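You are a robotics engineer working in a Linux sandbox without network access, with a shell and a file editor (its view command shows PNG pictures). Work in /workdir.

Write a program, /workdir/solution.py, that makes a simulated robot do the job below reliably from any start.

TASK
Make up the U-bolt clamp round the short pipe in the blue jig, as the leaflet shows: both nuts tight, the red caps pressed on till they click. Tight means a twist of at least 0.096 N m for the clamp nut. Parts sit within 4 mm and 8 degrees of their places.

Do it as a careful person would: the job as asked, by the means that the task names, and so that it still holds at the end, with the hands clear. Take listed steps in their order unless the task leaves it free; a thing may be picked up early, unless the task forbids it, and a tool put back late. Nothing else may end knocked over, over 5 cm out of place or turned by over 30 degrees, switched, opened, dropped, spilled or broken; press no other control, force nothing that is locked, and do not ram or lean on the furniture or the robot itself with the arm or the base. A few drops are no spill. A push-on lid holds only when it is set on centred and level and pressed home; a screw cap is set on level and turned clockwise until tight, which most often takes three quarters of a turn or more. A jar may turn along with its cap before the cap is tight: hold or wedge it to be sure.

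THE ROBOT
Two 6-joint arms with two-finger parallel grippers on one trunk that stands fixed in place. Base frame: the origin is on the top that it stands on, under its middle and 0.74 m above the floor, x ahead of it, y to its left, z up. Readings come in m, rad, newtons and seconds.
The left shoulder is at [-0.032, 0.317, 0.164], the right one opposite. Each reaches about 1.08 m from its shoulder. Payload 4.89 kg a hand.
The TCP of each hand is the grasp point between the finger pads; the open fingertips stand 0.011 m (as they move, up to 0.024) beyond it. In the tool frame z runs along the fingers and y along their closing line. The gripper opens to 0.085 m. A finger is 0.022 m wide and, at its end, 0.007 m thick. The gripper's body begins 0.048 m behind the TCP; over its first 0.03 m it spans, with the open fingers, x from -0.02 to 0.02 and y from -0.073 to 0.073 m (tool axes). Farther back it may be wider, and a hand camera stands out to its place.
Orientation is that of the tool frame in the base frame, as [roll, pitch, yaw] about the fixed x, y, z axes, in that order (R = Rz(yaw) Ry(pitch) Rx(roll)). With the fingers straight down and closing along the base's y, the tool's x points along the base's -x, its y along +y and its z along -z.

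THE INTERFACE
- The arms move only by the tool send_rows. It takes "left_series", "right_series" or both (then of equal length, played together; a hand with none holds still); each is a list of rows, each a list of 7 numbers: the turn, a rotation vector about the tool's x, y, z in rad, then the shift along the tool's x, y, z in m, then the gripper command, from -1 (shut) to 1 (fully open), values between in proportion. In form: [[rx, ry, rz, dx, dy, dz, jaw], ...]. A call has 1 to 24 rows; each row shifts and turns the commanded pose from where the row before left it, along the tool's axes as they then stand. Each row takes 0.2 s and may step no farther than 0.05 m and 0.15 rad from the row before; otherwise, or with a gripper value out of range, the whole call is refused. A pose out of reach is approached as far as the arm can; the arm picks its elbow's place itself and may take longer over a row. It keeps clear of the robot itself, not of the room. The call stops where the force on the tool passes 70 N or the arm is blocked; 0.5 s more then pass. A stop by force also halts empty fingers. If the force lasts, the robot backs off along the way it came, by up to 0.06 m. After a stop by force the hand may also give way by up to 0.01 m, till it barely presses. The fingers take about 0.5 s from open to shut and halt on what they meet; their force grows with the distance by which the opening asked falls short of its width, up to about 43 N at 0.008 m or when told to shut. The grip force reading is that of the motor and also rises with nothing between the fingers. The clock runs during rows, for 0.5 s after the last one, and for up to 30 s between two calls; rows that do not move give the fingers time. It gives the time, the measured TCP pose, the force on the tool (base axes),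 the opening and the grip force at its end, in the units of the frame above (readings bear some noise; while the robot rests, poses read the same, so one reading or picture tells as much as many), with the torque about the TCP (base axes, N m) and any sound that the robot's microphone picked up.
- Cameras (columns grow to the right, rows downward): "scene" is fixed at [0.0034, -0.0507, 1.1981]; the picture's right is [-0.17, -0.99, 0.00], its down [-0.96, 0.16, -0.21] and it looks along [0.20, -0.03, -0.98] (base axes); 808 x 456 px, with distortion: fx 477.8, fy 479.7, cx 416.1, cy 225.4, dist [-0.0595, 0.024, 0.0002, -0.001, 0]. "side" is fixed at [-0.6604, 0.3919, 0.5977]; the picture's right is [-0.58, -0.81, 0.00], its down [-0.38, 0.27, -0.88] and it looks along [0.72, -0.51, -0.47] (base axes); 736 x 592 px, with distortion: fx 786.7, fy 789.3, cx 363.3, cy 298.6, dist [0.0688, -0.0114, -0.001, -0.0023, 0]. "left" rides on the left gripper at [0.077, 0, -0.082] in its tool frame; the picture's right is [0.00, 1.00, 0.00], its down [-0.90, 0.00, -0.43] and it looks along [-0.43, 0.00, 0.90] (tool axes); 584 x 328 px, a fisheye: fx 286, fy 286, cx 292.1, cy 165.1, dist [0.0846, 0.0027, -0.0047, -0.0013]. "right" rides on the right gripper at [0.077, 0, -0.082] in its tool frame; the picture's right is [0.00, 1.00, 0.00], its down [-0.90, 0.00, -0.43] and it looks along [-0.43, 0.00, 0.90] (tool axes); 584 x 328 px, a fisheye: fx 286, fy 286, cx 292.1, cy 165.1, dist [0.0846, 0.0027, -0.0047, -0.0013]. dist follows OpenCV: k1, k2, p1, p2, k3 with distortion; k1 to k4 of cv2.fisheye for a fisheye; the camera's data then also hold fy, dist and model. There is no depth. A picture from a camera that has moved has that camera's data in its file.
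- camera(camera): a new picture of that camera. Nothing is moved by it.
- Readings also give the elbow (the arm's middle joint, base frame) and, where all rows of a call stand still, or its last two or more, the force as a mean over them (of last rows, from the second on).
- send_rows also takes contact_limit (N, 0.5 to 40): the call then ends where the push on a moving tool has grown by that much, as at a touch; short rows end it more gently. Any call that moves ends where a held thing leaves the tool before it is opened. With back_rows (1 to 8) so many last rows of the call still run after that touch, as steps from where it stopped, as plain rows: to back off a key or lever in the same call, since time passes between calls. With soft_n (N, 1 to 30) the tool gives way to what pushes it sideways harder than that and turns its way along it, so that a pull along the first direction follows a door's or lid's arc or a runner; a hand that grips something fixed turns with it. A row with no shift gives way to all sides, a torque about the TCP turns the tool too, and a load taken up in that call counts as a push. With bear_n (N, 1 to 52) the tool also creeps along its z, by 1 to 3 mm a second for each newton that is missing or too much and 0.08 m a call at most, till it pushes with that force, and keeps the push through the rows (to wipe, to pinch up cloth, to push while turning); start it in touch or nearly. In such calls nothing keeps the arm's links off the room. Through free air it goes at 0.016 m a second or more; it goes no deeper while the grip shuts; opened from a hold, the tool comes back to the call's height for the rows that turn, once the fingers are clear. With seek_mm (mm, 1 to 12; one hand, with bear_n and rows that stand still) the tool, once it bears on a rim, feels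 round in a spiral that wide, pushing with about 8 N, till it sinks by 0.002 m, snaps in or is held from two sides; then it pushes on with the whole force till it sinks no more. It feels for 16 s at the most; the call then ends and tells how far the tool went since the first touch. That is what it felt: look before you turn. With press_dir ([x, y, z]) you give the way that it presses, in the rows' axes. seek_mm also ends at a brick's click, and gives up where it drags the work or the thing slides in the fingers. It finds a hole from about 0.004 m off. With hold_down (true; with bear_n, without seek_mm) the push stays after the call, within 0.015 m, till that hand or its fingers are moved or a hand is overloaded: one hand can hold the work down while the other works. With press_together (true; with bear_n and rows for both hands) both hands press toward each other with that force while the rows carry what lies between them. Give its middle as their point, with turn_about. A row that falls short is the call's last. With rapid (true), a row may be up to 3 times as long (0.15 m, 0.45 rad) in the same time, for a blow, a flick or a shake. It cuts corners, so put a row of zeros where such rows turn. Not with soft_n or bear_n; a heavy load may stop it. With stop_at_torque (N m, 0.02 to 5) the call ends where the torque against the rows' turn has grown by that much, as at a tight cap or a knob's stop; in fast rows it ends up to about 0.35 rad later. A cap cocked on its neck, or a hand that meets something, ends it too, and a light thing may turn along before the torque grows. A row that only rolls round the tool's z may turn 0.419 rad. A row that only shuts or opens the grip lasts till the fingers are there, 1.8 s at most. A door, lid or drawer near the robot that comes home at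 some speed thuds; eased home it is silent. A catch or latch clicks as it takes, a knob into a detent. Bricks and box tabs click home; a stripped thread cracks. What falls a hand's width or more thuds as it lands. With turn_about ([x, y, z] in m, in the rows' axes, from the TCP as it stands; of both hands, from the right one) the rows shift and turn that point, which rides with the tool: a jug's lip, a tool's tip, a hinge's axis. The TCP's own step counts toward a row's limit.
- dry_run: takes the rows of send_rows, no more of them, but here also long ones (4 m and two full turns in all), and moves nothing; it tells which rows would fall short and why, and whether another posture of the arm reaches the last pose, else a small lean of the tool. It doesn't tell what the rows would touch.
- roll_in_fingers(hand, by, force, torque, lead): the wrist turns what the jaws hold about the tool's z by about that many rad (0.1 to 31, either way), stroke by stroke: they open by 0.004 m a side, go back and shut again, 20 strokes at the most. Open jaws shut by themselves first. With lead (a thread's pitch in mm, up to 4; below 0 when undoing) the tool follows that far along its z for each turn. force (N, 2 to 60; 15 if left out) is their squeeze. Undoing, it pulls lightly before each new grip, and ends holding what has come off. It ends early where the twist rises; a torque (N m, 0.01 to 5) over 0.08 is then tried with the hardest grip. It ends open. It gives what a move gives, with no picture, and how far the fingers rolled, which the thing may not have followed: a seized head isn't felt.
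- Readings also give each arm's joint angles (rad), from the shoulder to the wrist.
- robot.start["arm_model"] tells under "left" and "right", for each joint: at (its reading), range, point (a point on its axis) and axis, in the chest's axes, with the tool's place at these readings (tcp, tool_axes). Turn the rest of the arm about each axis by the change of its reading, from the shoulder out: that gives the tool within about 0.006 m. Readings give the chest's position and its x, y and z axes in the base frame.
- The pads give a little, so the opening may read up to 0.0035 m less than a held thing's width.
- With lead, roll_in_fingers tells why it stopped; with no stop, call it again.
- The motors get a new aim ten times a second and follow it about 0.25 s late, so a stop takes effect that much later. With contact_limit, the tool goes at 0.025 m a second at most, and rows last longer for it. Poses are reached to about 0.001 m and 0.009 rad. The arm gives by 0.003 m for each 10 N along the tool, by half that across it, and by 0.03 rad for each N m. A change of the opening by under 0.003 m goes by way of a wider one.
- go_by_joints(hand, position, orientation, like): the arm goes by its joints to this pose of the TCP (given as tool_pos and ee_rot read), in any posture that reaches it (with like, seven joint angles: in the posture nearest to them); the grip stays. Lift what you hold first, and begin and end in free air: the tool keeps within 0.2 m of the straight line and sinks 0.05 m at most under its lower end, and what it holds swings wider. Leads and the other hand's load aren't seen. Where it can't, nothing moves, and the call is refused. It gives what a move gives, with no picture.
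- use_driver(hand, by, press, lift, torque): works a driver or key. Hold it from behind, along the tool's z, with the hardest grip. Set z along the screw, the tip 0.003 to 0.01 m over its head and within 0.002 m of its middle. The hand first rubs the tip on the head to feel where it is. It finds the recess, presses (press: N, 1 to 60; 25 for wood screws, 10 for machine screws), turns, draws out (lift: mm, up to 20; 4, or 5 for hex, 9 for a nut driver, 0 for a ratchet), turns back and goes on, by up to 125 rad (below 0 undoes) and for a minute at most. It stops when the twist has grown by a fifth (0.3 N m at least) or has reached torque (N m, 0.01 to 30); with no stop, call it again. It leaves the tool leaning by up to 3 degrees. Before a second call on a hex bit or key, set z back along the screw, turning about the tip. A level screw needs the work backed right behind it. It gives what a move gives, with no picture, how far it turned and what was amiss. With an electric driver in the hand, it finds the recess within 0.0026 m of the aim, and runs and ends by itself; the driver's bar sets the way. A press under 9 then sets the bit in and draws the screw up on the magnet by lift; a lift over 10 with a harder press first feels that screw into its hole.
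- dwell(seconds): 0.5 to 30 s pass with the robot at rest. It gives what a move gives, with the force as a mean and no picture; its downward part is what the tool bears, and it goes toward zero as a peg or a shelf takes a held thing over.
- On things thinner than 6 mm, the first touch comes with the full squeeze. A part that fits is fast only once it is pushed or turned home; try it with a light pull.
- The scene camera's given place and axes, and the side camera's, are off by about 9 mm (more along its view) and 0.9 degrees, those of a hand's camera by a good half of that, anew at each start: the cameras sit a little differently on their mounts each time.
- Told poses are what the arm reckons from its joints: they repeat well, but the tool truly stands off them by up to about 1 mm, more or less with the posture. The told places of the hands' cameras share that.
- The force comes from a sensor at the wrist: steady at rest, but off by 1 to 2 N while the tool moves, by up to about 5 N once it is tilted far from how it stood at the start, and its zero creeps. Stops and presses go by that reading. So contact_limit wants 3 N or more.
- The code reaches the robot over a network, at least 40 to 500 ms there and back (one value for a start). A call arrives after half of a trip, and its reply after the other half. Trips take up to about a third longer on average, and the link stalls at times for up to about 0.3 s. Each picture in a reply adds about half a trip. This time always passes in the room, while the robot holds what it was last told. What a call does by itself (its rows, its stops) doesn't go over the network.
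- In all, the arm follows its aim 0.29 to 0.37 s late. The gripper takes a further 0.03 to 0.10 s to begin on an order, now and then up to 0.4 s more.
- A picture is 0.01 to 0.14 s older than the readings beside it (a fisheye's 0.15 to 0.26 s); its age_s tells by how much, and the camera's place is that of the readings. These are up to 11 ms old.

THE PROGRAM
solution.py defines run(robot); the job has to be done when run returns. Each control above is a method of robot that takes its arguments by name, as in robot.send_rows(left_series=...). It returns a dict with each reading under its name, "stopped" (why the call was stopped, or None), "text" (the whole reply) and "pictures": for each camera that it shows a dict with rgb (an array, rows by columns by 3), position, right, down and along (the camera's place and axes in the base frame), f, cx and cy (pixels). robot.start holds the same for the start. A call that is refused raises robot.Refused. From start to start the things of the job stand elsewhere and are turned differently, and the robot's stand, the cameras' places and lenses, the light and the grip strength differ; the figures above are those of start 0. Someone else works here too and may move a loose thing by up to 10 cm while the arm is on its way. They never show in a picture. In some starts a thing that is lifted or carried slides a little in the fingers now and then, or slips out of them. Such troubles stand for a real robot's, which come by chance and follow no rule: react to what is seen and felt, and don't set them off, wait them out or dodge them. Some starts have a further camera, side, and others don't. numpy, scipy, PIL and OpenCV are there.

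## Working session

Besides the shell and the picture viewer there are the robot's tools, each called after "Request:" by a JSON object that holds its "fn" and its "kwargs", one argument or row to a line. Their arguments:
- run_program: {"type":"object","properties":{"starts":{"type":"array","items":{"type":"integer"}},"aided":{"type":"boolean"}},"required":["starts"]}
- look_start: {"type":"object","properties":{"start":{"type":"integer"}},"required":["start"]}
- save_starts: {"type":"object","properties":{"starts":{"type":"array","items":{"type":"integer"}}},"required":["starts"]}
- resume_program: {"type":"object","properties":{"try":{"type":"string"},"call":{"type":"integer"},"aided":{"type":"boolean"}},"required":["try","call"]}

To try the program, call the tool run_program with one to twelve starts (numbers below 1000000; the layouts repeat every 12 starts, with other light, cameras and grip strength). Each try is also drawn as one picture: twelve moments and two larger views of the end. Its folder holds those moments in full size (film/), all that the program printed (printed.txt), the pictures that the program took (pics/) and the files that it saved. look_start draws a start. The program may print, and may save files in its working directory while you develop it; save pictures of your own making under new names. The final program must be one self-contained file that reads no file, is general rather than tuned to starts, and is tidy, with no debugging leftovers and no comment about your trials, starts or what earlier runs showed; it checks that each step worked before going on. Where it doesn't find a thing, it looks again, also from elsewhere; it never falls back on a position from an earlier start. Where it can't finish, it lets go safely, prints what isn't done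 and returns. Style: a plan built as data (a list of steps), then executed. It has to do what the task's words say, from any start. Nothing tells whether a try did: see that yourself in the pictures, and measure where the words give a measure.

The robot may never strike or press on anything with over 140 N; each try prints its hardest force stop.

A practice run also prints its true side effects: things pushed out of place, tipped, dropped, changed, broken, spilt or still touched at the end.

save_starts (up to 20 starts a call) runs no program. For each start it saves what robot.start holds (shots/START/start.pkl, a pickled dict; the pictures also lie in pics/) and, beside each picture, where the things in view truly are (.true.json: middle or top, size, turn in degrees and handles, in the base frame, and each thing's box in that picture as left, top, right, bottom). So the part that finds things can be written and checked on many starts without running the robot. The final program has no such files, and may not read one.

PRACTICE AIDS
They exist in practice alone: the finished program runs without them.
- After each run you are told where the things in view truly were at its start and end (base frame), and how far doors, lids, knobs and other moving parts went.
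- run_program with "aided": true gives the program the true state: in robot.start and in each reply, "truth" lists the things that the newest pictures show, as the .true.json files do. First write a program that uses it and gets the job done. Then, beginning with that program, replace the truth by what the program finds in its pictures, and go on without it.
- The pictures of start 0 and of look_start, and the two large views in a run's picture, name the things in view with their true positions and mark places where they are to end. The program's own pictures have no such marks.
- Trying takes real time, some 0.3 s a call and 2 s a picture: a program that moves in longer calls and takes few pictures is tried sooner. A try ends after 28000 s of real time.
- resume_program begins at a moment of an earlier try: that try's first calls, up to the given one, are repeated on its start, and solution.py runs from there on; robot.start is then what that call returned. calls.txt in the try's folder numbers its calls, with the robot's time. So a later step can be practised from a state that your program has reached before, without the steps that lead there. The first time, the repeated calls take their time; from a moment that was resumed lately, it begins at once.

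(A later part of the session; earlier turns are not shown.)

View /workdir/start0/pics/000_scene.png

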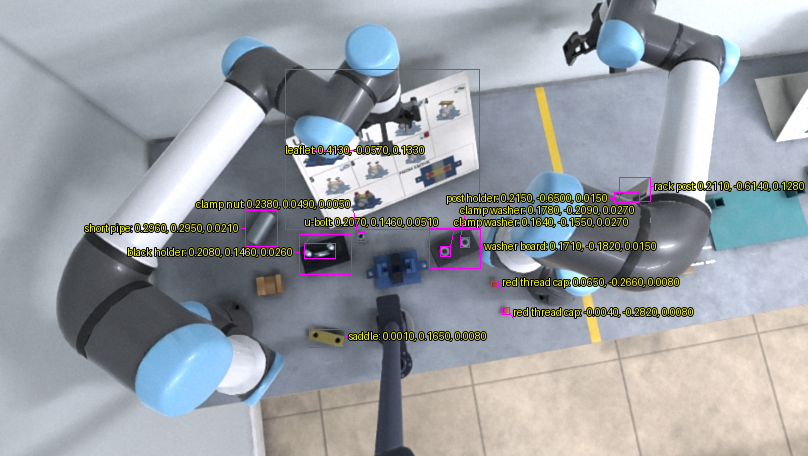

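```bash
cd /workdir && sed -n '111,146p;220,300p;374,427p;500,602p' runs/015_start31/log.txt | grep -v -E "^    (keep|scan)" | cut -c1-210
```

```text
STEP stand the U-bolt in the jig #40
GRASP U-bolt right plain roomy [289. 117.  88.] [-0.  0. -1.]
#41 follow<travel<pick_up r 150.8 cpu69 [289.5 116.  163.9] F [-0.1, 0.0, -0.2] op 0.0853 0.0  
#42 look pick_up<pick_up<fetch
#43 feel<pick_up<pick_up r 154.1 cpu70 [286.  115.2 132.3] F [0.2, -0.1, 0.1] op 0.0853 0.1  
#44 look pick_up<pick_up<fetch
#45 feel<pick_up<pick_up r 156.0 cpu70 [286.  115.2 132.4] F [0.1, 0.2, 0.2] op 0.0853 0.1  
#46 glide<settle<pick_up r 157.3 cpu70 [286.2 115.1 127.5] F [0.2, 0.3, 0.3] op 0.0853 0.0  
#47 glide<settle<pick_up r 158.5 cpu70 [286.4 116.2 127.5] F [0.3, 0.0, 0.2] op 0.0853 0.0  
#48 glide<settle<pick_up r 159.8 cpu70 [286.  115.  128.5] F [0.3, 0.1, 0.1] op 0.0853 0.0  
#49 glide<settle<pick_up r 161.1 cpu70 [287.4 115.9 127.3] F [-0.1, -0.4, 0.1] op 0.0853 0.1  
#50 feel<pick_up<pick_up r 164.4 cpu70 [287.2 115.7  87.5] F [0.1, 0.0, 0.7] op 0.0853 0.0  
#51 jaws<pick_up<pick_up r 166.3 cpu70 [287.2 115.6  88. ] F [0.0, 0.4, 0.0] op 0.0677 37.8  
#52 glide<pick_up<pick_up r 168.2 cpu70 [287.2 115.3 107.6] F [0.2, 0.1, -2.4] op 0.0677 38.0  
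#53 glide<rise<pick_up r 170.1 cpu70 [286.9 115.9 202.7] F [0.4, 0.2, -2.2] op 0.0677 37.6  
#54 follow<travel<insert r 172.4 cpu70 [190.  -79.1 202.9] F [0.7, 0.2, -2.1] op 0.0677 37.9  
#55 look insert<mount<carry_out
    FIT measure_grip v55 U-bolt 0.48 d [-0.4  0.3 -0.1] [ 0.  -0.9  0. ] true-fit [ 0.6 -0.   0.3] tilt 0
#56 glide<insert<mount r 174.1 cpu70 [190.8 -80.1 202.5] F [0.1, 0.7, -1.5] op 0.0677 38.4  
#57 glide<settle<insert r 175.4 cpu70 [190.9 -80.1 182.9] F [0.5, 0.2, -1.5] op 0.0677 37.6  
#58 feel<insert<mount r 181.4 cpu70 [192.1 -80.1  87.9] F [-0.5, 0.6, -2.5] op 0.0677 37.6 TOUCH 
#59 jaws<release<insert r 182.7 cpu70 [192.1 -80.1  88. ] F [0.0, 0.1, 0.2] op 0.0808 0.1  
#60 glide<rise<insert r 184.3 cpu70 [192.9 -80.3 150.3] F [0.5, 0.1, -0.3] op 0.0808 0.1  
#61 follow<travel<inspect r 185.8 cpu70 [215.5 -19.6 139.5] F [0.4, -0.4, 0.0] op 0.0853 0.0  
#62 look inspect<mount<carry_out
    FIT inspect v62 U-bolt 0.62 d [ 1.6 -0.7  0. ] [ 0.   0.  -0.6] true-fit [-1.8  0.3 -0.1] tilt 1
    TRUE u-bolt[0, 0, 51]t1
STEP lay the pipe between its legs #62
STEP put on the left washer #114
GRASP washer right plain roomy [ 303. -264.   47.] [-0.  0. -1.]
#115 follow<travel<pick_up r 281.1 cpu73 [ 302.6 -264.   150. ] F [0.2, 0.5, 0.0] op 0.0413 0.2  
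#116 look pick_up<pick_up<fetch
#117 feel<pick_up<pick_up r 285.8 cpu73 [ 302.6 -263.9   91.7] F [0.2, -0.5, 0.1] op 0.0413 0.0  
#118 look pick_up<pick_up<fetch
#119 feel<pick_up<pick_up r 287.5 cpu73 [ 302.6 -263.9   91.7] F [0.5, -0.3, 0.1] op 0.0413 0.0  
#120 glide<settle<pick_up r 288.8 cpu73 [ 302.8 -264.1   86.4] F [0.1, -0.1, 0.5] op 0.0413 0.2  
#121 glide<settle<pick_up r 290.1 cpu73 [ 301.9 -263.9   87.5] F [0.5, -0.3, 0.2] op 0.0413 0.1  
#122 glide<settle<pick_up r 291.3 cpu73 [ 302.7 -263.8   87.5] F [0.3, -0.6, 0.5] op 0.0413 0.0  
#123 feel<pick_up<pick_up r 294.6 cpu73 [ 303.  -263.8   47.5] F [0.3, -0.1, 0.2] op 0.0413 0.0  
#124 jaws<pick_up<pick_up r 295.9 cpu73 [ 303.1 -263.8   47.6] F [0.0, -0.4, 0.6] op 0.024 38.3  
#125 glide<pick_up<pick_up r 297.8 cpu73 [ 302.8 -263.9   67.6] F [0.6, -0.3, -0.7] op 0.024 37.4  
#126 glide<rise<pick_up r 299.6 cpu73 [ 302.4 -263.7  143.3] F [0.1, -0.1, -0.2] op 0.024 38.6  
#127 follow<travel<insert r 304.4 cpu74 [188.9 -51.6 142.9] F [0.3, -0.1, -0.6] op 0.024 37.7  
#128 look insert<mount<carry_out
    FIT measure_grip v128 washer 0.86 d [-1.3  0.2  1.9] [ 0.  -1.3  0. ] true-fit [ 2.1  0.3 -1.9] tilt 0
    FIT measure_studs v128 U-bolt 0.64 d [1.5 0.9 0. ] [ 0.   0.  -0.5] true-fit [-0.7 -0.2 -0.1] tilt 2
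#129 glide<insert<mount r 306.0 cpu74 [192.8 -50.7 145.8] F [-0.3, -0.1, -0.5] op 0.024 38.1  
#130 glide<settle<insert r 307.3 cpu74 [193.1 -50.3 125.6] F [0.2, -0.6, 0.2] op 0.024 37.7  
#131 glide<settle<insert r 308.6 cpu74 [193.  -50.3 125.6] F [0.1, -0.2, 0.0] op 0.024 38.2  
#132 glide<settle<insert r 309.9 cpu74 [191.9 -51.2 124.6] F [0.3, 0.3, 0.0] op 0.024 37.3  
#133 glide<settle<insert r 311.1 cpu74 [193.2 -50.3 124.4] F [0.1, 0.1, -0.4] op 0.024 37.8  
#134 feel<insert<mount r 313.4 cpu74 [193.  -50.5 116.9] F [0.1, -0.1, 0.8] op 0.024 38.1 TOUCH 
#135 glide<insert<mount r 314.7 cpu74 [192.7 -50.9 125.1] F [0.1, 0.1, -0.1] op 0.024 38.4  
#136 glide<settle<insert r 315.9 cpu74 [193.9 -51.  125. ] F [-0.1, -0.1, -0.5] op 0.024 37.6  
#137 glide<settle<insert r 317.2 cpu74 [194.2 -50.  125.1] F [-0.2, -0.4, -0.4] op 0.024 37.8  
#138 glide<settle<insert r 318.5 cpu74 [192.8 -50.8 125.1] F [0.1, -0.3, 0.3] op 0.024 38.0  
#139 glide<settle<insert r 319.8 cpu74 [194.1 -50.  125. ] F [-0.2, -0.3, -0.2] op 0.024 37.9  
#140 feel<insert<mount r 322.2 cpu74 [194.9 -50.5 116.7] F [0.4, -0.1, -0.1] op 0.024 37.7 TOUCH 
#141 glide<insert<mount r 323.5 cpu74 [193.1 -50.1 125.4] F [0.2, -0.1, -0.5] op 0.024 37.3  
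#142 glide<settle<insert r 324.8 cpu74 [190.9 -50.7 125.1] F [0.8, -0.3, -0.4] op 0.024 38.3  
#143 glide<settle<insert r 326.0 cpu74 [191.1 -49.6 125.2] F [0.3, -0.2, -0.4] op 0.024 37.8  
#144 glide<settle<insert r 327.4 cpu74 [191.9 -50.8 125.1] F [0.0, -0.2, -0.3] op 0.024 37.8  
#145 glide<settle<insert r 328.6 cpu74 [190.8 -50.5 124.9] F [0.1, -0.2, -0.2] op 0.024 37.8  
#146 feel<insert<mount r 331.3 cpu74 [190.9 -50.7 115. ] F [-0.6, 0.2, -0.7] op 0.024 37.6 TOUCH 
#147 glide<insert<mount r 332.8 cpu74 [192.1 -50.1 125.6] F [-0.2, -0.5, -0.9] op 0.024 37.7  
#148 glide<settle<insert r 334.0 cpu74 [193.4 -49.3 125.6] F [-0.4, -0.4, -0.3] op 0.024 37.3  
#149 glide<settle<insert r 335.3 cpu74 [192.1 -49.1 125.8] F [-0.1, -0.4, -0.2] op 0.024 37.9  
#150 glide<settle<insert r 336.6 cpu74 [193.3 -49.1 124.4] F [0.0, -0.2, -0.4] op 0.024 37.5  
#151 glide<settle<insert r 337.9 cpu74 [192.4 -49.9 125.4] F [0.0, 0.2, -0.2] op 0.024 37.7  
#152 feel<insert<mount r 340.1 cpu74 [192.3 -49.2 116.7] F [0.3, -0.5, 0.6] op 0.024 38.0 TOUCH 
#153 glide<insert<mount r 341.4 cpu74 [192.2 -50.  125.2] F [0.2, 0.0, -0.3] op 0.024 38.0  
#154 glide<settle<insert r 342.7 cpu74 [192.6 -52.  124.8] F [-0.5, 0.2, 0.3] op 0.024 37.9  
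#155 feel<insert<mount r 345.0 cpu74 [192.3 -52.2 116.7] F [-0.1, -0.3, 0.9] op 0.024 37.4 TOUCH 
#156 glide<insert<mount r 346.3 cpu74 [192.6 -51.2 124.7] F [-0.2, 0.0, -0.6] op 0.024 37.9  
#157 glide<settle<insert r 347.6 cpu74 [194.7 -50.7 124.5] F [-0.4, -0.5, -0.4] op 0.024 38.5  
#158 glide<settle<insert r 348.9 cpu74 [196.1 -49.8 125.7] F [-0.1, -0.6, 0.0] op 0.024 37.3  
#159 glide<settle<insert r 350.1 cpu74 [194.8 -50.7 124.6] F [0.1, -0.1, 0.0] op 0.024 37.7  
#160 glide<settle<insert r 351.4 cpu74 [194.8 -50.9 125.8] F [0.1, 0.0, -0.3] op 0.024 38.0  
#161 feel<insert<mount r 353.8 cpu74 [194.9 -51.1 116.7] F [0.0, -0.5, 1.0] op 0.024 38.0 TOUCH 
#162 glide<insert<mount r 355.1 cpu74 [195.  -50.2 124.9] F [-0.2, -0.5, -0.4] op 0.024 38.2  
#163 glide<settle<insert r 356.4 cpu74 [190.8 -50.1 124.9] F [0.0, -0.4, 0.0] op 0.024 37.8  
#164 glide<settle<insert r 357.6 cpu74 [189.6 -50.9 124.7] F [0.5, -0.3, -0.1] op 0.024 37.9  
#165 glide<settle<insert r 358.9 cpu74 [189.9 -49.6 125.7] F [0.3, -0.5, -0.1] op 0.024 37.8  
#166 glide<settle<insert r 360.2 cpu74 [190.6 -50.9 125.8] F [0.2, -0.6, -0.1] op 0.024 37.2  
#167 feel<insert<mount r 364.1 cpu74 [190.8 -50.8 104.8] F [-0.5, -0.2, 0.1] op 0.024 38.0 TOUCH 
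#168 glide<insert<mount r 365.7 cpu74 [190.6 -51.1 125.8] F [0.1, -0.2, -0.4] op 0.024 37.3  
SETBACK the washer does not go down onto its seat
#169 glide<rise<back_off r 367.0 cpu74 [190.5 -51.4 145.8] F [0.0, -0.3, -0.4] op 0.024 37.9  
#170 follow<travel<insert r 368.3 cpu74 [191.4 -51.4 145.5] F [0.0, -0.3, -0.1] op 0.024 37.9  
#171 look insert<mount<carry_out
    FIT measure_grip v171 washer 0.78 d [-0.2 -0.   0. ] [ 0.  -1.5  0. ] true-fit [ 2.3  0.5 -2.3] tilt 0
    FIT measure_studs v171 U-bolt 0.58 d [0.8 1.1 0. ] [0.  0.  1.5] true-fit [ 0.1 -1.5 -0.1] tilt 2
#172 glide<insert<mount r 370.1 cpu74 [190.1 -51.1 145.6] F [-0.1, 0.0, -0.1] op 0.024 38.3  
#173 glide<settle<insert r 371.4 cpu74 [189.5 -50.9 124.8] F [0.1, -0.5, 0.2] op 0.024 37.7  
#174 glide<settle<insert r 372.6 cpu74 [191.  -49.9 125.9] F [0.0, -0.2, -0.4] op 0.024 38.1  
#175 glide<settle<insert r 373.9 cpu74 [191.  -50.1 124.8] F [-0.4, -0.3, 0.2] op 0.024 38.3  
#176 glide<settle<insert r 375.2 cpu74 [189.8 -50.7 124.8] F [0.0, -0.4, 0.3] op 0.024 37.7  
#177 feel<insert<mount r 380.6 cpu74 [189.3 -50.3  95.8] F [0.1, -0.5, 0.7] op 0.024 37.6 TOUCH 
#178 jaws<release<insert r 381.9 cpu74 [189.  -50.7  95.8] F [0.1, -0.4, 0.3] op 0.0369 0.1  
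#179 glide<rise<insert r 383.6 cpu74 [188.9 -50.8 150.3] F [0.0, -0.2, -0.1] op 0.0369 0.1  
#180 follow<travel<inspect r 387.1 cpu74 [249.8 -54.7 139.7] F [0.0, -0.4, 0.3] op 0.0853 0.1  
STEP put on the left nut #239
GRASP nut right plain roomy [ 291. -165.   26.] [-0. -0. -1.]
#240 follow<travel<pick_up r 483.5 cpu76 [ 291.5 -166.8  149. ] F [-0.1, 0.1, 0.0] op 0.0364 0.1  
#241 look pick_up<pick_up<fetch
#242 feel<pick_up<pick_up r 489.1 cpu76 [ 289.8 -164.9   70.8] F [0.0, -0.3, 0.3] op 0.0364 0.0  
#243 look pick_up<pick_up<fetch
#244 feel<pick_up<pick_up r 490.8 cpu76 [ 288.8 -164.5   71. ] F [0.4, 0.0, 0.2] op 0.0364 0.1  
#245 glide<settle<pick_up r 492.1 cpu76 [ 288.9 -164.6   66.9] F [0.1, -0.3, 0.3] op 0.0364 0.1  
#246 glide<settle<pick_up r 493.3 cpu76 [ 290.7 -165.1   65.1] F [-0.4, -0.4, 0.2] op 0.0364 0.1  
#247 glide<settle<pick_up r 494.6 cpu76 [ 290.6 -165.1   66.1] F [-0.1, -0.6, -0.1] op 0.0364 0.1  
#248 feel<pick_up<pick_up r 497.9 cpu76 [ 290.4 -164.6   26.5] F [-0.1, -0.4, 0.3] op 0.0364 0.1  
#249 jaws<pick_up<pick_up r 499.2 cpu76 [ 290.4 -164.6   26.6] F [-0.3, -0.4, 0.2] op 0.0192 37.4  
#250 glide<pick_up<pick_up r 501.0 cpu76 [ 290.3 -164.9   46.4] F [0.1, -0.5, -0.4] op 0.0192 38.1  
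#251 glide<rise<pick_up r 503.1 cpu76 [ 290.  -164.6  148.8] F [0.5, -0.3, -0.4] op 0.0192 37.8  
#252 follow<travel<insert r 505.6 cpu76 [190.1 -50.8 148.1] F [0.6, -0.8, -0.4] op 0.0192 37.9  
#253 look insert<mount<carry_out
    FIT measure_grip v253 nut 0.72 d [1.1 0.2 4.1] [-0.   1.2 -0. ] true-fit [-0.1  0.1  0.8] tilt 1
    FIT measure_studs v253 U-bolt 0.53 d [0.9 1.  0. ] [0.  0.  1.2] true-fit [-0.1 -0.4 -0.1] tilt 2
#254 glide<insert<mount r 507.4 cpu76 [190.1 -50.8 152. ] F [0.4, 0.0, -0.9] op 0.0192 38.0  
#255 glide<settle<insert r 508.6 cpu76 [190.1 -50.6 132.1] F [0.2, -0.3, 0.0] op 0.0192 37.7  
#256 feel<insert<mount r 512.0 cpu76 [190.2 -50.5 116.6] F [-0.1, -0.3, 1.1] op 0.0188 37.6 TOUCH 
#257 jaws<release<insert r 513.3 cpu76 [190.2 -50.5 116.6] F [0.2, -0.3, 0.7] op 0.0312 0.0  
#258 glide<rise<insert r 514.8 cpu76 [190.  -50.8 150.3] F [0.0, -0.2, -0.3] op 0.0312 0.0  
#259 follow<travel<inspect r 518.3 cpu76 [250.2 -54.4 139.9] F [-0.2, -0.3, -0.1] op 0.0853 0.0  
#260 look inspect<mount<carry_out
    FIT inspect v260 nut 0.66 d [ 0.4 -0.8  2.3] [0.  0.  3.4] true-fit [ 0.1  0.5 -2. ] tilt 1
    TRUE u-bolt[0, 1, 51]t1 pipe[1, 0, 42]t7 saddle[1, 1, 63]t0 washer[1, 29, 73]t0 washer[1, -27, 73]t0 nut[1, 29, 90]t1
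STEP run the left nut down #260
#261 follow<travel<stand_over r 522.2 cpu76 [189.8 -52.1 150.1] F [0.7, -0.6, -0.4] op 0.0312 0.1  
#262 glide<settle<screw r 523.6 cpu76 [190.3 -51.8 122.9] F [0.2, -0.2, 0.4] op 0.0312 0.0  
#263 feel<screw<run_down r 525.7 cpu76 [190.2 -51.9 103.8] F [0.1, -0.4, 0.2] op 0.0312 0.1  
#264 roll<screw<run_down r 568.7 cpu76 [190.4 -52.2 101.5] F [0.0, -0.3, 0.0] op 0.0288 0.1  {'fingers rolled': 13.998, 'strokes': 5}
#265 glide<settle<screw r 571.0 cpu76 [191.3 -53.4 110.2] F [0.1, -0.4, -0.2] op 0.0308 0.1  {'right hand out of reach, approached as far as the arm can': 'row 7 (row 7: joint 6 at its end (1 is at the shoulder
SETBACK the right arm fell short
#266 jaws<release<back_off r 572.1 cpu76 [191.2 -53.3 110.2] F [0.0, -0.2, -0.1] op 0.0308 0.0  
#267 glide<rise<back_off r 573.5 cpu76 [191.  -53.5 149.8] F [0.1, -0.1, 0.0] op 0.0308 0.1  
#268 follow<travel<stand_over r 578.0 cpu76 [191.  -51.8 150.4] F [-0.1, -0.3, -0.1] op 0.0308 0.1  
#269 glide<settle<screw r 579.5 cpu76 [190.  -51.7 123.1] F [0.0, 0.0, 0.6] op 0.0308 0.0  
#270 feel<screw<run_down r 581.6 cpu76 [190.1 -51.5 104. ] F [-0.1, -0.4, 0.6] op 0.0308 0.1  
#271 roll<screw<run_down r 632.4 cpu76 [190.  -51.8 102. ] F [0.2, -0.4, -0.3] op 0.0332 0.0  {'fingers rolled': 13.998, 'strokes': 6}
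#272 glide<settle<screw r 635.7 cpu76 [189.8 -52.  122.7] F [0.1, -0.4, -0.2] op 0.0308 0.0  
#273 glide<settle<screw r 637.0 cpu77 [190.7 -51.3 122.6] F [-0.4, -0.5, -0.2] op 0.0308 0.0  
#274 glide<settle<screw r 638.2 cpu77 [190.7 -51.3 122.7] F [-0.1, -0.1, 0.1] op 0.0308 0.1  
#275 glide<settle<screw r 639.5 cpu77 [189.4 -52.  123.7] F [0.0, -0.5, 0.1] op 0.0308 0.1  
#276 feel<screw<run_down r 641.6 cpu77 [189.5 -51.7 104.3] F [0.1, -0.4, 0.4] op 0.0308 0.0  
#277 roll<screw<run_down r 688.8 cpu77 [189.6 -51.4 103.8] F [-0.1, -0.6, -0.1] op 0.0332 0.1 the twist at the wrist rose to the torque asked for {'fingers rolled': 10.175, 'strokes': 6}
#278 glide<screw<run_down r 690.1 cpu77 [189.6 -51.6 112. ] F [0.2, -0.4, -0.6] op 0.0312 0.0  
#279 jaws<screw<run_down r 691.4 cpu77 [189.6 -51.6 111.9] F [0.4, -0.3, -0.5] op 0.0144 0.0  
#280 jaws<screw<run_down r 692.6 cpu77 [189.6 -51.5 111.9] F [0.0, -0.5, -0.7] op 0.0312 0.1  
#281 glide<rise<screw r 694.1 cpu77 [189.4 -51.8 150.4] F [-0.3, -0.3, -0.7] op 0.0312 0.0  
STEP put on the right nut #281
#338 jaws<screw<run_down r 935.6 cpu82 [ 189.9 -107.8  111.3] F [-0.1, -0.3, -0.7] op 0.0149 0.0  
#339 jaws<screw<run_down r 936.8 cpu82 [ 189.9 -107.8  111.3] F [0.1, 0.0, -0.5] op 0.0308 0.1  
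#340 glide<rise<screw r 938.3 cpu82 [ 189.5 -108.3  150.1] F [0.1, -0.2, -0.7] op 0.0308 0.0  
STEP tighten the left nut #340
#341 follow<travel<stand_over r 940.0 cpu82 [189.9 -51.4 150.1] F [0.3, -0.1, -0.1] op 0.0308 0.1  
#342 glide<settle<screw r 941.5 cpu82 [189.9 -52.1 123.1] F [0.0, -0.1, 0.4] op 0.0308 0.1  
#343 glide<settle<screw r 942.7 cpu82 [190.1 -51.3 123.1] F [-0.1, -0.2, -0.1] op 0.0308 0.1  
#344 glide<settle<screw r 944.0 cpu82 [189.8 -52.1 122.2] F [-0.2, 0.1, 0.4] op 0.0308 0.0  
#345 glide<settle<screw r 945.3 cpu82 [191.3 -51.5 123. ] F [-0.3, 0.0, 0.1] op 0.0308 0.1  
#346 feel<screw<tighten r 947.6 cpu82 [191.  -51.2 101.9] F [0.2, -0.1, 0.0] op 0.0308 0.1  
#347 roll<screw<tighten r 959.7 cpu82 [190.9 -51.2 101.9] F [-0.2, -0.1, -0.3] op 0.032 0.1 the twist at the wrist rose to the torque asked for {'fingers rolled': 0.14, 'strokes': 2}
#348 glide<screw<tighten r 961.7 cpu82 [191.1 -51.3 111.4] F [-0.2, -0.3, -0.4] op 0.0308 0.1  
#349 jaws<screw<tighten r 962.9 cpu82 [191.1 -51.3 111.4] F [0.2, -0.1, -0.8] op 0.0149 0.0  
#350 jaws<screw<tighten r 964.2 cpu82 [191.1 -51.3 111.4] F [-0.2, -0.2, -0.5] op 0.0308 0.1  
#351 glide<rise<screw r 965.7 cpu82 [190.8 -51.4 149.8] F [0.3, 0.3, -0.9] op 0.0308 0.2  
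STEP tighten the right nut #351
#352 follow<travel<stand_over r 967.1 cpu82 [ 190.1 -108.1  149.9] F [0.2, 0.4, -0.2] op 0.0308 0.0  
#353 glide<settle<screw r 968.6 cpu82 [ 190.4 -107.7  122.9] F [0.1, -0.2, -0.1] op 0.0308 0.1  
#354 feel<screw<tighten r 970.9 cpu82 [ 190.3 -107.3  101. ] F [0.1, 0.4, 0.2] op 0.0308 0.1  
#355 roll<screw<tighten r 983.9 cpu82 [ 190.  -107.4  101. ] F [0.2, -0.3, -0.3] op 0.0291 0.1 the twist at the wrist rose to the torque asked for {'fingers rolled': 0.14, 'strokes': 2}
#356 glide<screw<tighten r 985.8 cpu82 [ 190.1 -107.5  111.1] F [0.4, -0.2, -0.3] op 0.0312 0.1  
#357 jaws<screw<tighten r 987.1 cpu82 [ 190.1 -107.6  111. ] F [0.3, -0.1, -0.4] op 0.014 0.0  
#358 jaws<screw<tighten r 988.4 cpu82 [ 190.1 -107.6  111. ] F [0.2, 0.0, -0.2] op 0.0312 0.0  
#359 glide<rise<screw r 989.9 cpu82 [ 190.3 -107.4  149.7] F [-0.1, 0.2, -0.6] op 0.0312 0.0  
STEP check that the left nut is still tight #359
#360 follow<travel<stand_over r 991.6 cpu82 [190.3 -51.8 149.5] F [-0.4, -0.3, 0.0] op 0.0312 0.1  
#361 glide<settle<screw r 993.0 cpu82 [189.7 -51.4 123.4] F [0.1, -0.1, 0.1] op 0.0312 0.2  
#362 glide<settle<screw r 994.3 cpu82 [190.5 -51.8 123.5] F [0.2, -0.1, -0.3] op 0.0312 0.0  
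#363 glide<settle<screw r 995.6 cpu82 [189.9 -51.5 122.4] F [0.3, 0.1, -0.1] op 0.0312 0.1  
#364 glide<settle<screw r 996.9 cpu82 [190.  -51.5 122.4] F [0.1, 0.1, 0.3] op 0.0312 0.0  
#365 feel<screw<tighten r 999.2 cpu82 [189.8 -51.3 101.1] F [-0.3, -0.2, -0.1] op 0.0312 0.0  
#366 roll<screw<tighten r 1010.8 cpu82 [189.7 -51.2 101.3] F [-0.3, -0.1, 0.1] op 0.0291 0.0 the twist at the wrist rose to the torque asked for {'fingers rolled': 0.0, 'strokes': 2}
#367 glide<screw<tighten r 1012.7 cpu82 [189.7 -51.5 111.3] F [0.3, -0.1, -0.5] op 0.0316 0.0  
#368 jaws<screw<tighten r 1014.0 cpu82 [189.7 -51.5 111.2] F [0.2, -0.2, -0.7] op 0.0144 0.1  
#369 jaws<screw<tighten r 1015.2 cpu82 [189.7 -51.5 111.2] F [0.4, -0.3, -0.7] op 0.0316 0.0  
#370 glide<rise<screw r 1016.7 cpu82 [189.6 -51.5 149.6] F [0.1, 0.1, -0.6] op 0.0316 0.0  
STEP put on the left cap #370
GRASP cap right plain roomy [ 291. -122.   27.] [ 0.  0. -1.]
#371 follow<travel<pick_up r 1019.2 cpu83 [ 291.7 -122.3  150. ] F [-0.2, 0.1, 0.2] op 0.0335 0.1  
#372 look pick_up<pick_up<fetch
#373 feel<pick_up<pick_up r 1024.7 cpu83 [ 291.8 -121.8   71.8] F [-0.2, -0.1, 0.3] op 0.0335 0.1  
#374 look pick_up<pick_up<fetch
#375 feel<pick_up<pick_up r 1026.4 cpu83 [ 291.9 -121.8   71.9] F [-0.5, 0.0, 0.6] op 0.0335 0.0  
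#376 glide<settle<pick_up r 1027.7 cpu83 [ 292.1 -121.6   66.9] F [-0.4, -0.5, 0.6] op 0.0335 0.0  
#377 glide<settle<pick_up r 1029.0 cpu83 [ 290.7 -123.3   67.6] F [0.0, -0.4, 0.4] op 0.0335 0.1  
#378 glide<settle<pick_up r 1030.3 cpu83 [ 292.  -122.3   67.8] F [-0.4, -0.2, -0.2] op 0.0335 0.0  
#379 glide<settle<pick_up r 1031.5 cpu83 [ 291.8 -123.4   67.5] F [-0.4, -0.5, -0.1] op 0.0335 0.1  
#380 feel<pick_up<pick_up r 1034.6 cpu83 [ 290.9 -122.9   27. ] F [-0.3, -0.7, 0.7] op 0.0335 0.1  
#381 jaws<pick_up<pick_up r 1035.8 cpu83 [ 290.9 -122.9   27. ] F [0.0, -0.4, 0.4] op 0.0159 37.8  
#382 glide<pick_up<pick_up r 1037.7 cpu83 [ 291.2 -122.9   47.2] F [-0.1, -0.1, -0.9] op 0.0159 37.9  
#383 glide<rise<pick_up r 1039.8 cpu83 [ 291.  -122.9  149.4] F [-0.1, -0.1, -0.6] op 0.0159 38.0  
#384 follow<travel<insert r 1042.1 cpu83 [189.6 -52.1 149.5] F [0.0, -0.1, -0.2] op 0.0159 38.3  
#385 look insert<mount<carry_out
    FIT measure_grip v385 cap 0.66 d [-2.1  0.3  1.2] [ 0.  -2.3  0. ] true-fit [ 1.3 -0.2 -1.9] tilt 0
    FIT measure_studs v385 U-bolt 0.71 d [0.2 1.1 0. ] [ 0.   0.  -0.4] true-fit [-0.4 -1.5 -0.1] tilt 0
#386 glide<insert<mount r 1043.8 cpu83 [189.8 -51.  150.5] F [-0.2, 0.0, -0.6] op 0.0159 38.3  
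#387 glide<settle<insert r 1045.1 cpu83 [189.8 -50.8 130.1] F [-0.3, 0.1, 0.3] op 0.0159 37.6  
#388 glide<settle<insert r 1046.4 cpu83 [189.8 -50.9 131.3] F [-0.1, 0.0, -0.4] op 0.0159 37.6  
#389 feel<insert<mount r 1050.0 cpu83 [190.3 -50.7 115.1] F [-0.2, 0.0, 1.3] op 0.0159 37.7 TOUCH 
#390 jaws<release<insert r 1051.3 cpu83 [190.3 -50.7 115.1] F [0.1, 0.0, 0.4] op 0.0281 0.1  
#391 glide<rise<insert r 1052.8 cpu83 [190.1 -51.1 149.8] F [0.0, 0.0, -0.9] op 0.0281 0.1  
#392 follow<travel<inspect r 1054.9 cpu83 [215.2 -20.  139.3] F [-0.2, -0.1, 0.1] op 0.0853 0.1  
#393 look inspect<mount<carry_out
    FIT inspect v393 cap 0.75 d [-0.2 -0.1 -0.5] [0. 0. 0.] true-fit [-0.3 -0.4  0.2] tilt 1
    TRUE u-bolt[0, 1, 51]t1 pipe[2, 0, 42]t7 saddle[1, 1, 63]t1 washer[1, 29, 73]t1 washer[0, -27, 73]t1 nut[0, -27, 80]t1 cap[0, 29, 95]t1 nut[0, 29, 80]t1
STEP press the left cap till it clicks #393
#394 follow<travel<stand_over r 1056.8 cpu83 [190.9 -51.7 150.1] F [-0.3, 0.3, -0.4] op 0.0 30.9  
#395 glide<settle<press_cap r 1058.0 cpu83 [189.2 -51.1 132.7] F [0.1, -0.2, 0.3] op 0.0 30.9  
#396 glide<settle<press_cap r 1059.3 cpu83 [190.  -51.2 132.8] F [-0.8, -0.1, 0.6] op 0.0 30.7  
#397 glide<settle<press_cap r 1060.6 cpu83 [190.6 -52.1 132. ] F [-0.6, 0.2, -0.2] op 0.0 30.6  
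#398 glide<settle<press_cap r 1061.8 cpu83 [189.6 -52.  131.8] F [-0.1, -0.1, 0.2] op 0.0 30.7  
#399 feel<press_cap<carry_out r 1063.8 cpu83 [189.9 -51.5 127.1] F [0.3, -0.3, 0.9] op 0.0 30.4 TOUCH 
#400 press_cap<carry_out<carry_out r 1066.3 cpu83 [190.5 -50.5 124.1] F [-0.2, 1.1, 10.4] op 0.0 28.1  {'heard': 'snap'}
#401 glide<rise<press_cap r 1067.8 cpu83 [190.  -51.8 146. ] F [-0.5, 0.1, -0.2] op 0.0 31.6  
STEP put on the right cap #401
GRASP cap left relay roomy [ 117. -300.   27.] [-0.05 -0.19 -0.98]
#402 follow<park<travel r 1073.8 cpu84 [-128.3 -244.2  672.9] F [0.2, 0.0, -0.5] op 0.0 30.7  
#403 follow<park<travel r 1076.1 cpu84 [-221.3 -306.8  696. ] F [0.0, 0.3, -0.1] op 0.0 30.4  
#404 follow<travel<pick_up l 1081.8 cpu84 [ 132.4 -273.9  210.4] F [1.1, -0.3, -0.8] op 0.0332 0.1  
#405 follow<travel<pick_up l 1083.3 cpu84 [ 115.9 -299.6  149.9] F [0.7, -0.2, -0.3] op 0.0332 0.0  
#406 look pick_up<pick_up<fetch
#407 feel<pick_up<pick_up l 1088.9 cpu84 [ 116.8 -299.1   72.3] F [1.0, -0.3, -0.9] op 0.0332 0.1  
#408 look pick_up<pick_up<fetch
#409 feel<pick_up<pick_up l 1090.7 cpu84 [ 116.8 -299.1   72.4] F [1.1, -0.5, -0.7] op 0.0332 0.0  
#410 glide<settle<pick_up l 1091.9 cpu84 [ 116.7 -299.    67.2] F [0.6, -0.2, -0.7] op 0.0332 0.1  
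#411 glide<settle<pick_up l 1093.2 cpu84 [ 116.5 -300.    67. ] F [1.0, 0.0, -0.6] op 0.0332 0.0  
#412 glide<settle<pick_up l 1094.5 cpu84 [ 115.6 -300.6   66.8] F [1.7, -0.2, -0.7] op 0.0332 0.1  
#413 glide<settle<pick_up l 1095.7 cpu84 [ 115.9 -299.7   68.2] F [1.5, 0.2, -1.5] op 0.0332 0.0  
#414 feel<pick_up<pick_up l 1099.0 cpu84 [ 115.8 -299.5   27.4] F [0.8, -0.2, -0.8] op 0.0332 0.1  
#415 jaws<pick_up<pick_up l 1100.3 cpu84 [ 115.9 -300.3   27.6] F [1.1, -0.6, -0.7] op 0.0159 38.1  
#416 glide<pick_up<pick_up l 1102.2 cpu84 [ 115.8 -300.3   47.1] F [0.8, -0.6, -0.8] op 0.0159 37.7  
#417 glide<rise<pick_up l 1104.2 cpu84 [ 116.5 -299.9  149.2] F [1.0, -0.2, -0.7] op 0.0159 37.2  
#418 follow<travel<put_down l 1105.7 cpu84 [ 139.7 -239.3  149.3] F [1.1, -0.4, -1.0] op 0.0159 37.9  
#419 look put_down<fetch<mount
    FIT measure_grip v419 cap 0.64 d [-1.8 -0.2  2.9] [-0.   6.7 -0. ] true-fit [ 2.2  0.6 -3.5] tilt 0
#420 feel<put_down<fetch l 1111.5 cpu84 [ 142.8 -235.5   66.5] F [0.9, -1.2, -0.4] op 0.0 28.3 stopped in row 24 (left hand): the held thing left the tool; the commanded pose is now the measured one 
SETBACK the cap slipped out of the fingers
#421 jaws<release<back_off l 1112.8 cpu84 [ 142.8 -235.6   66.6] F [1.0, -1.1, -0.6] op 0.008 0.0  
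```

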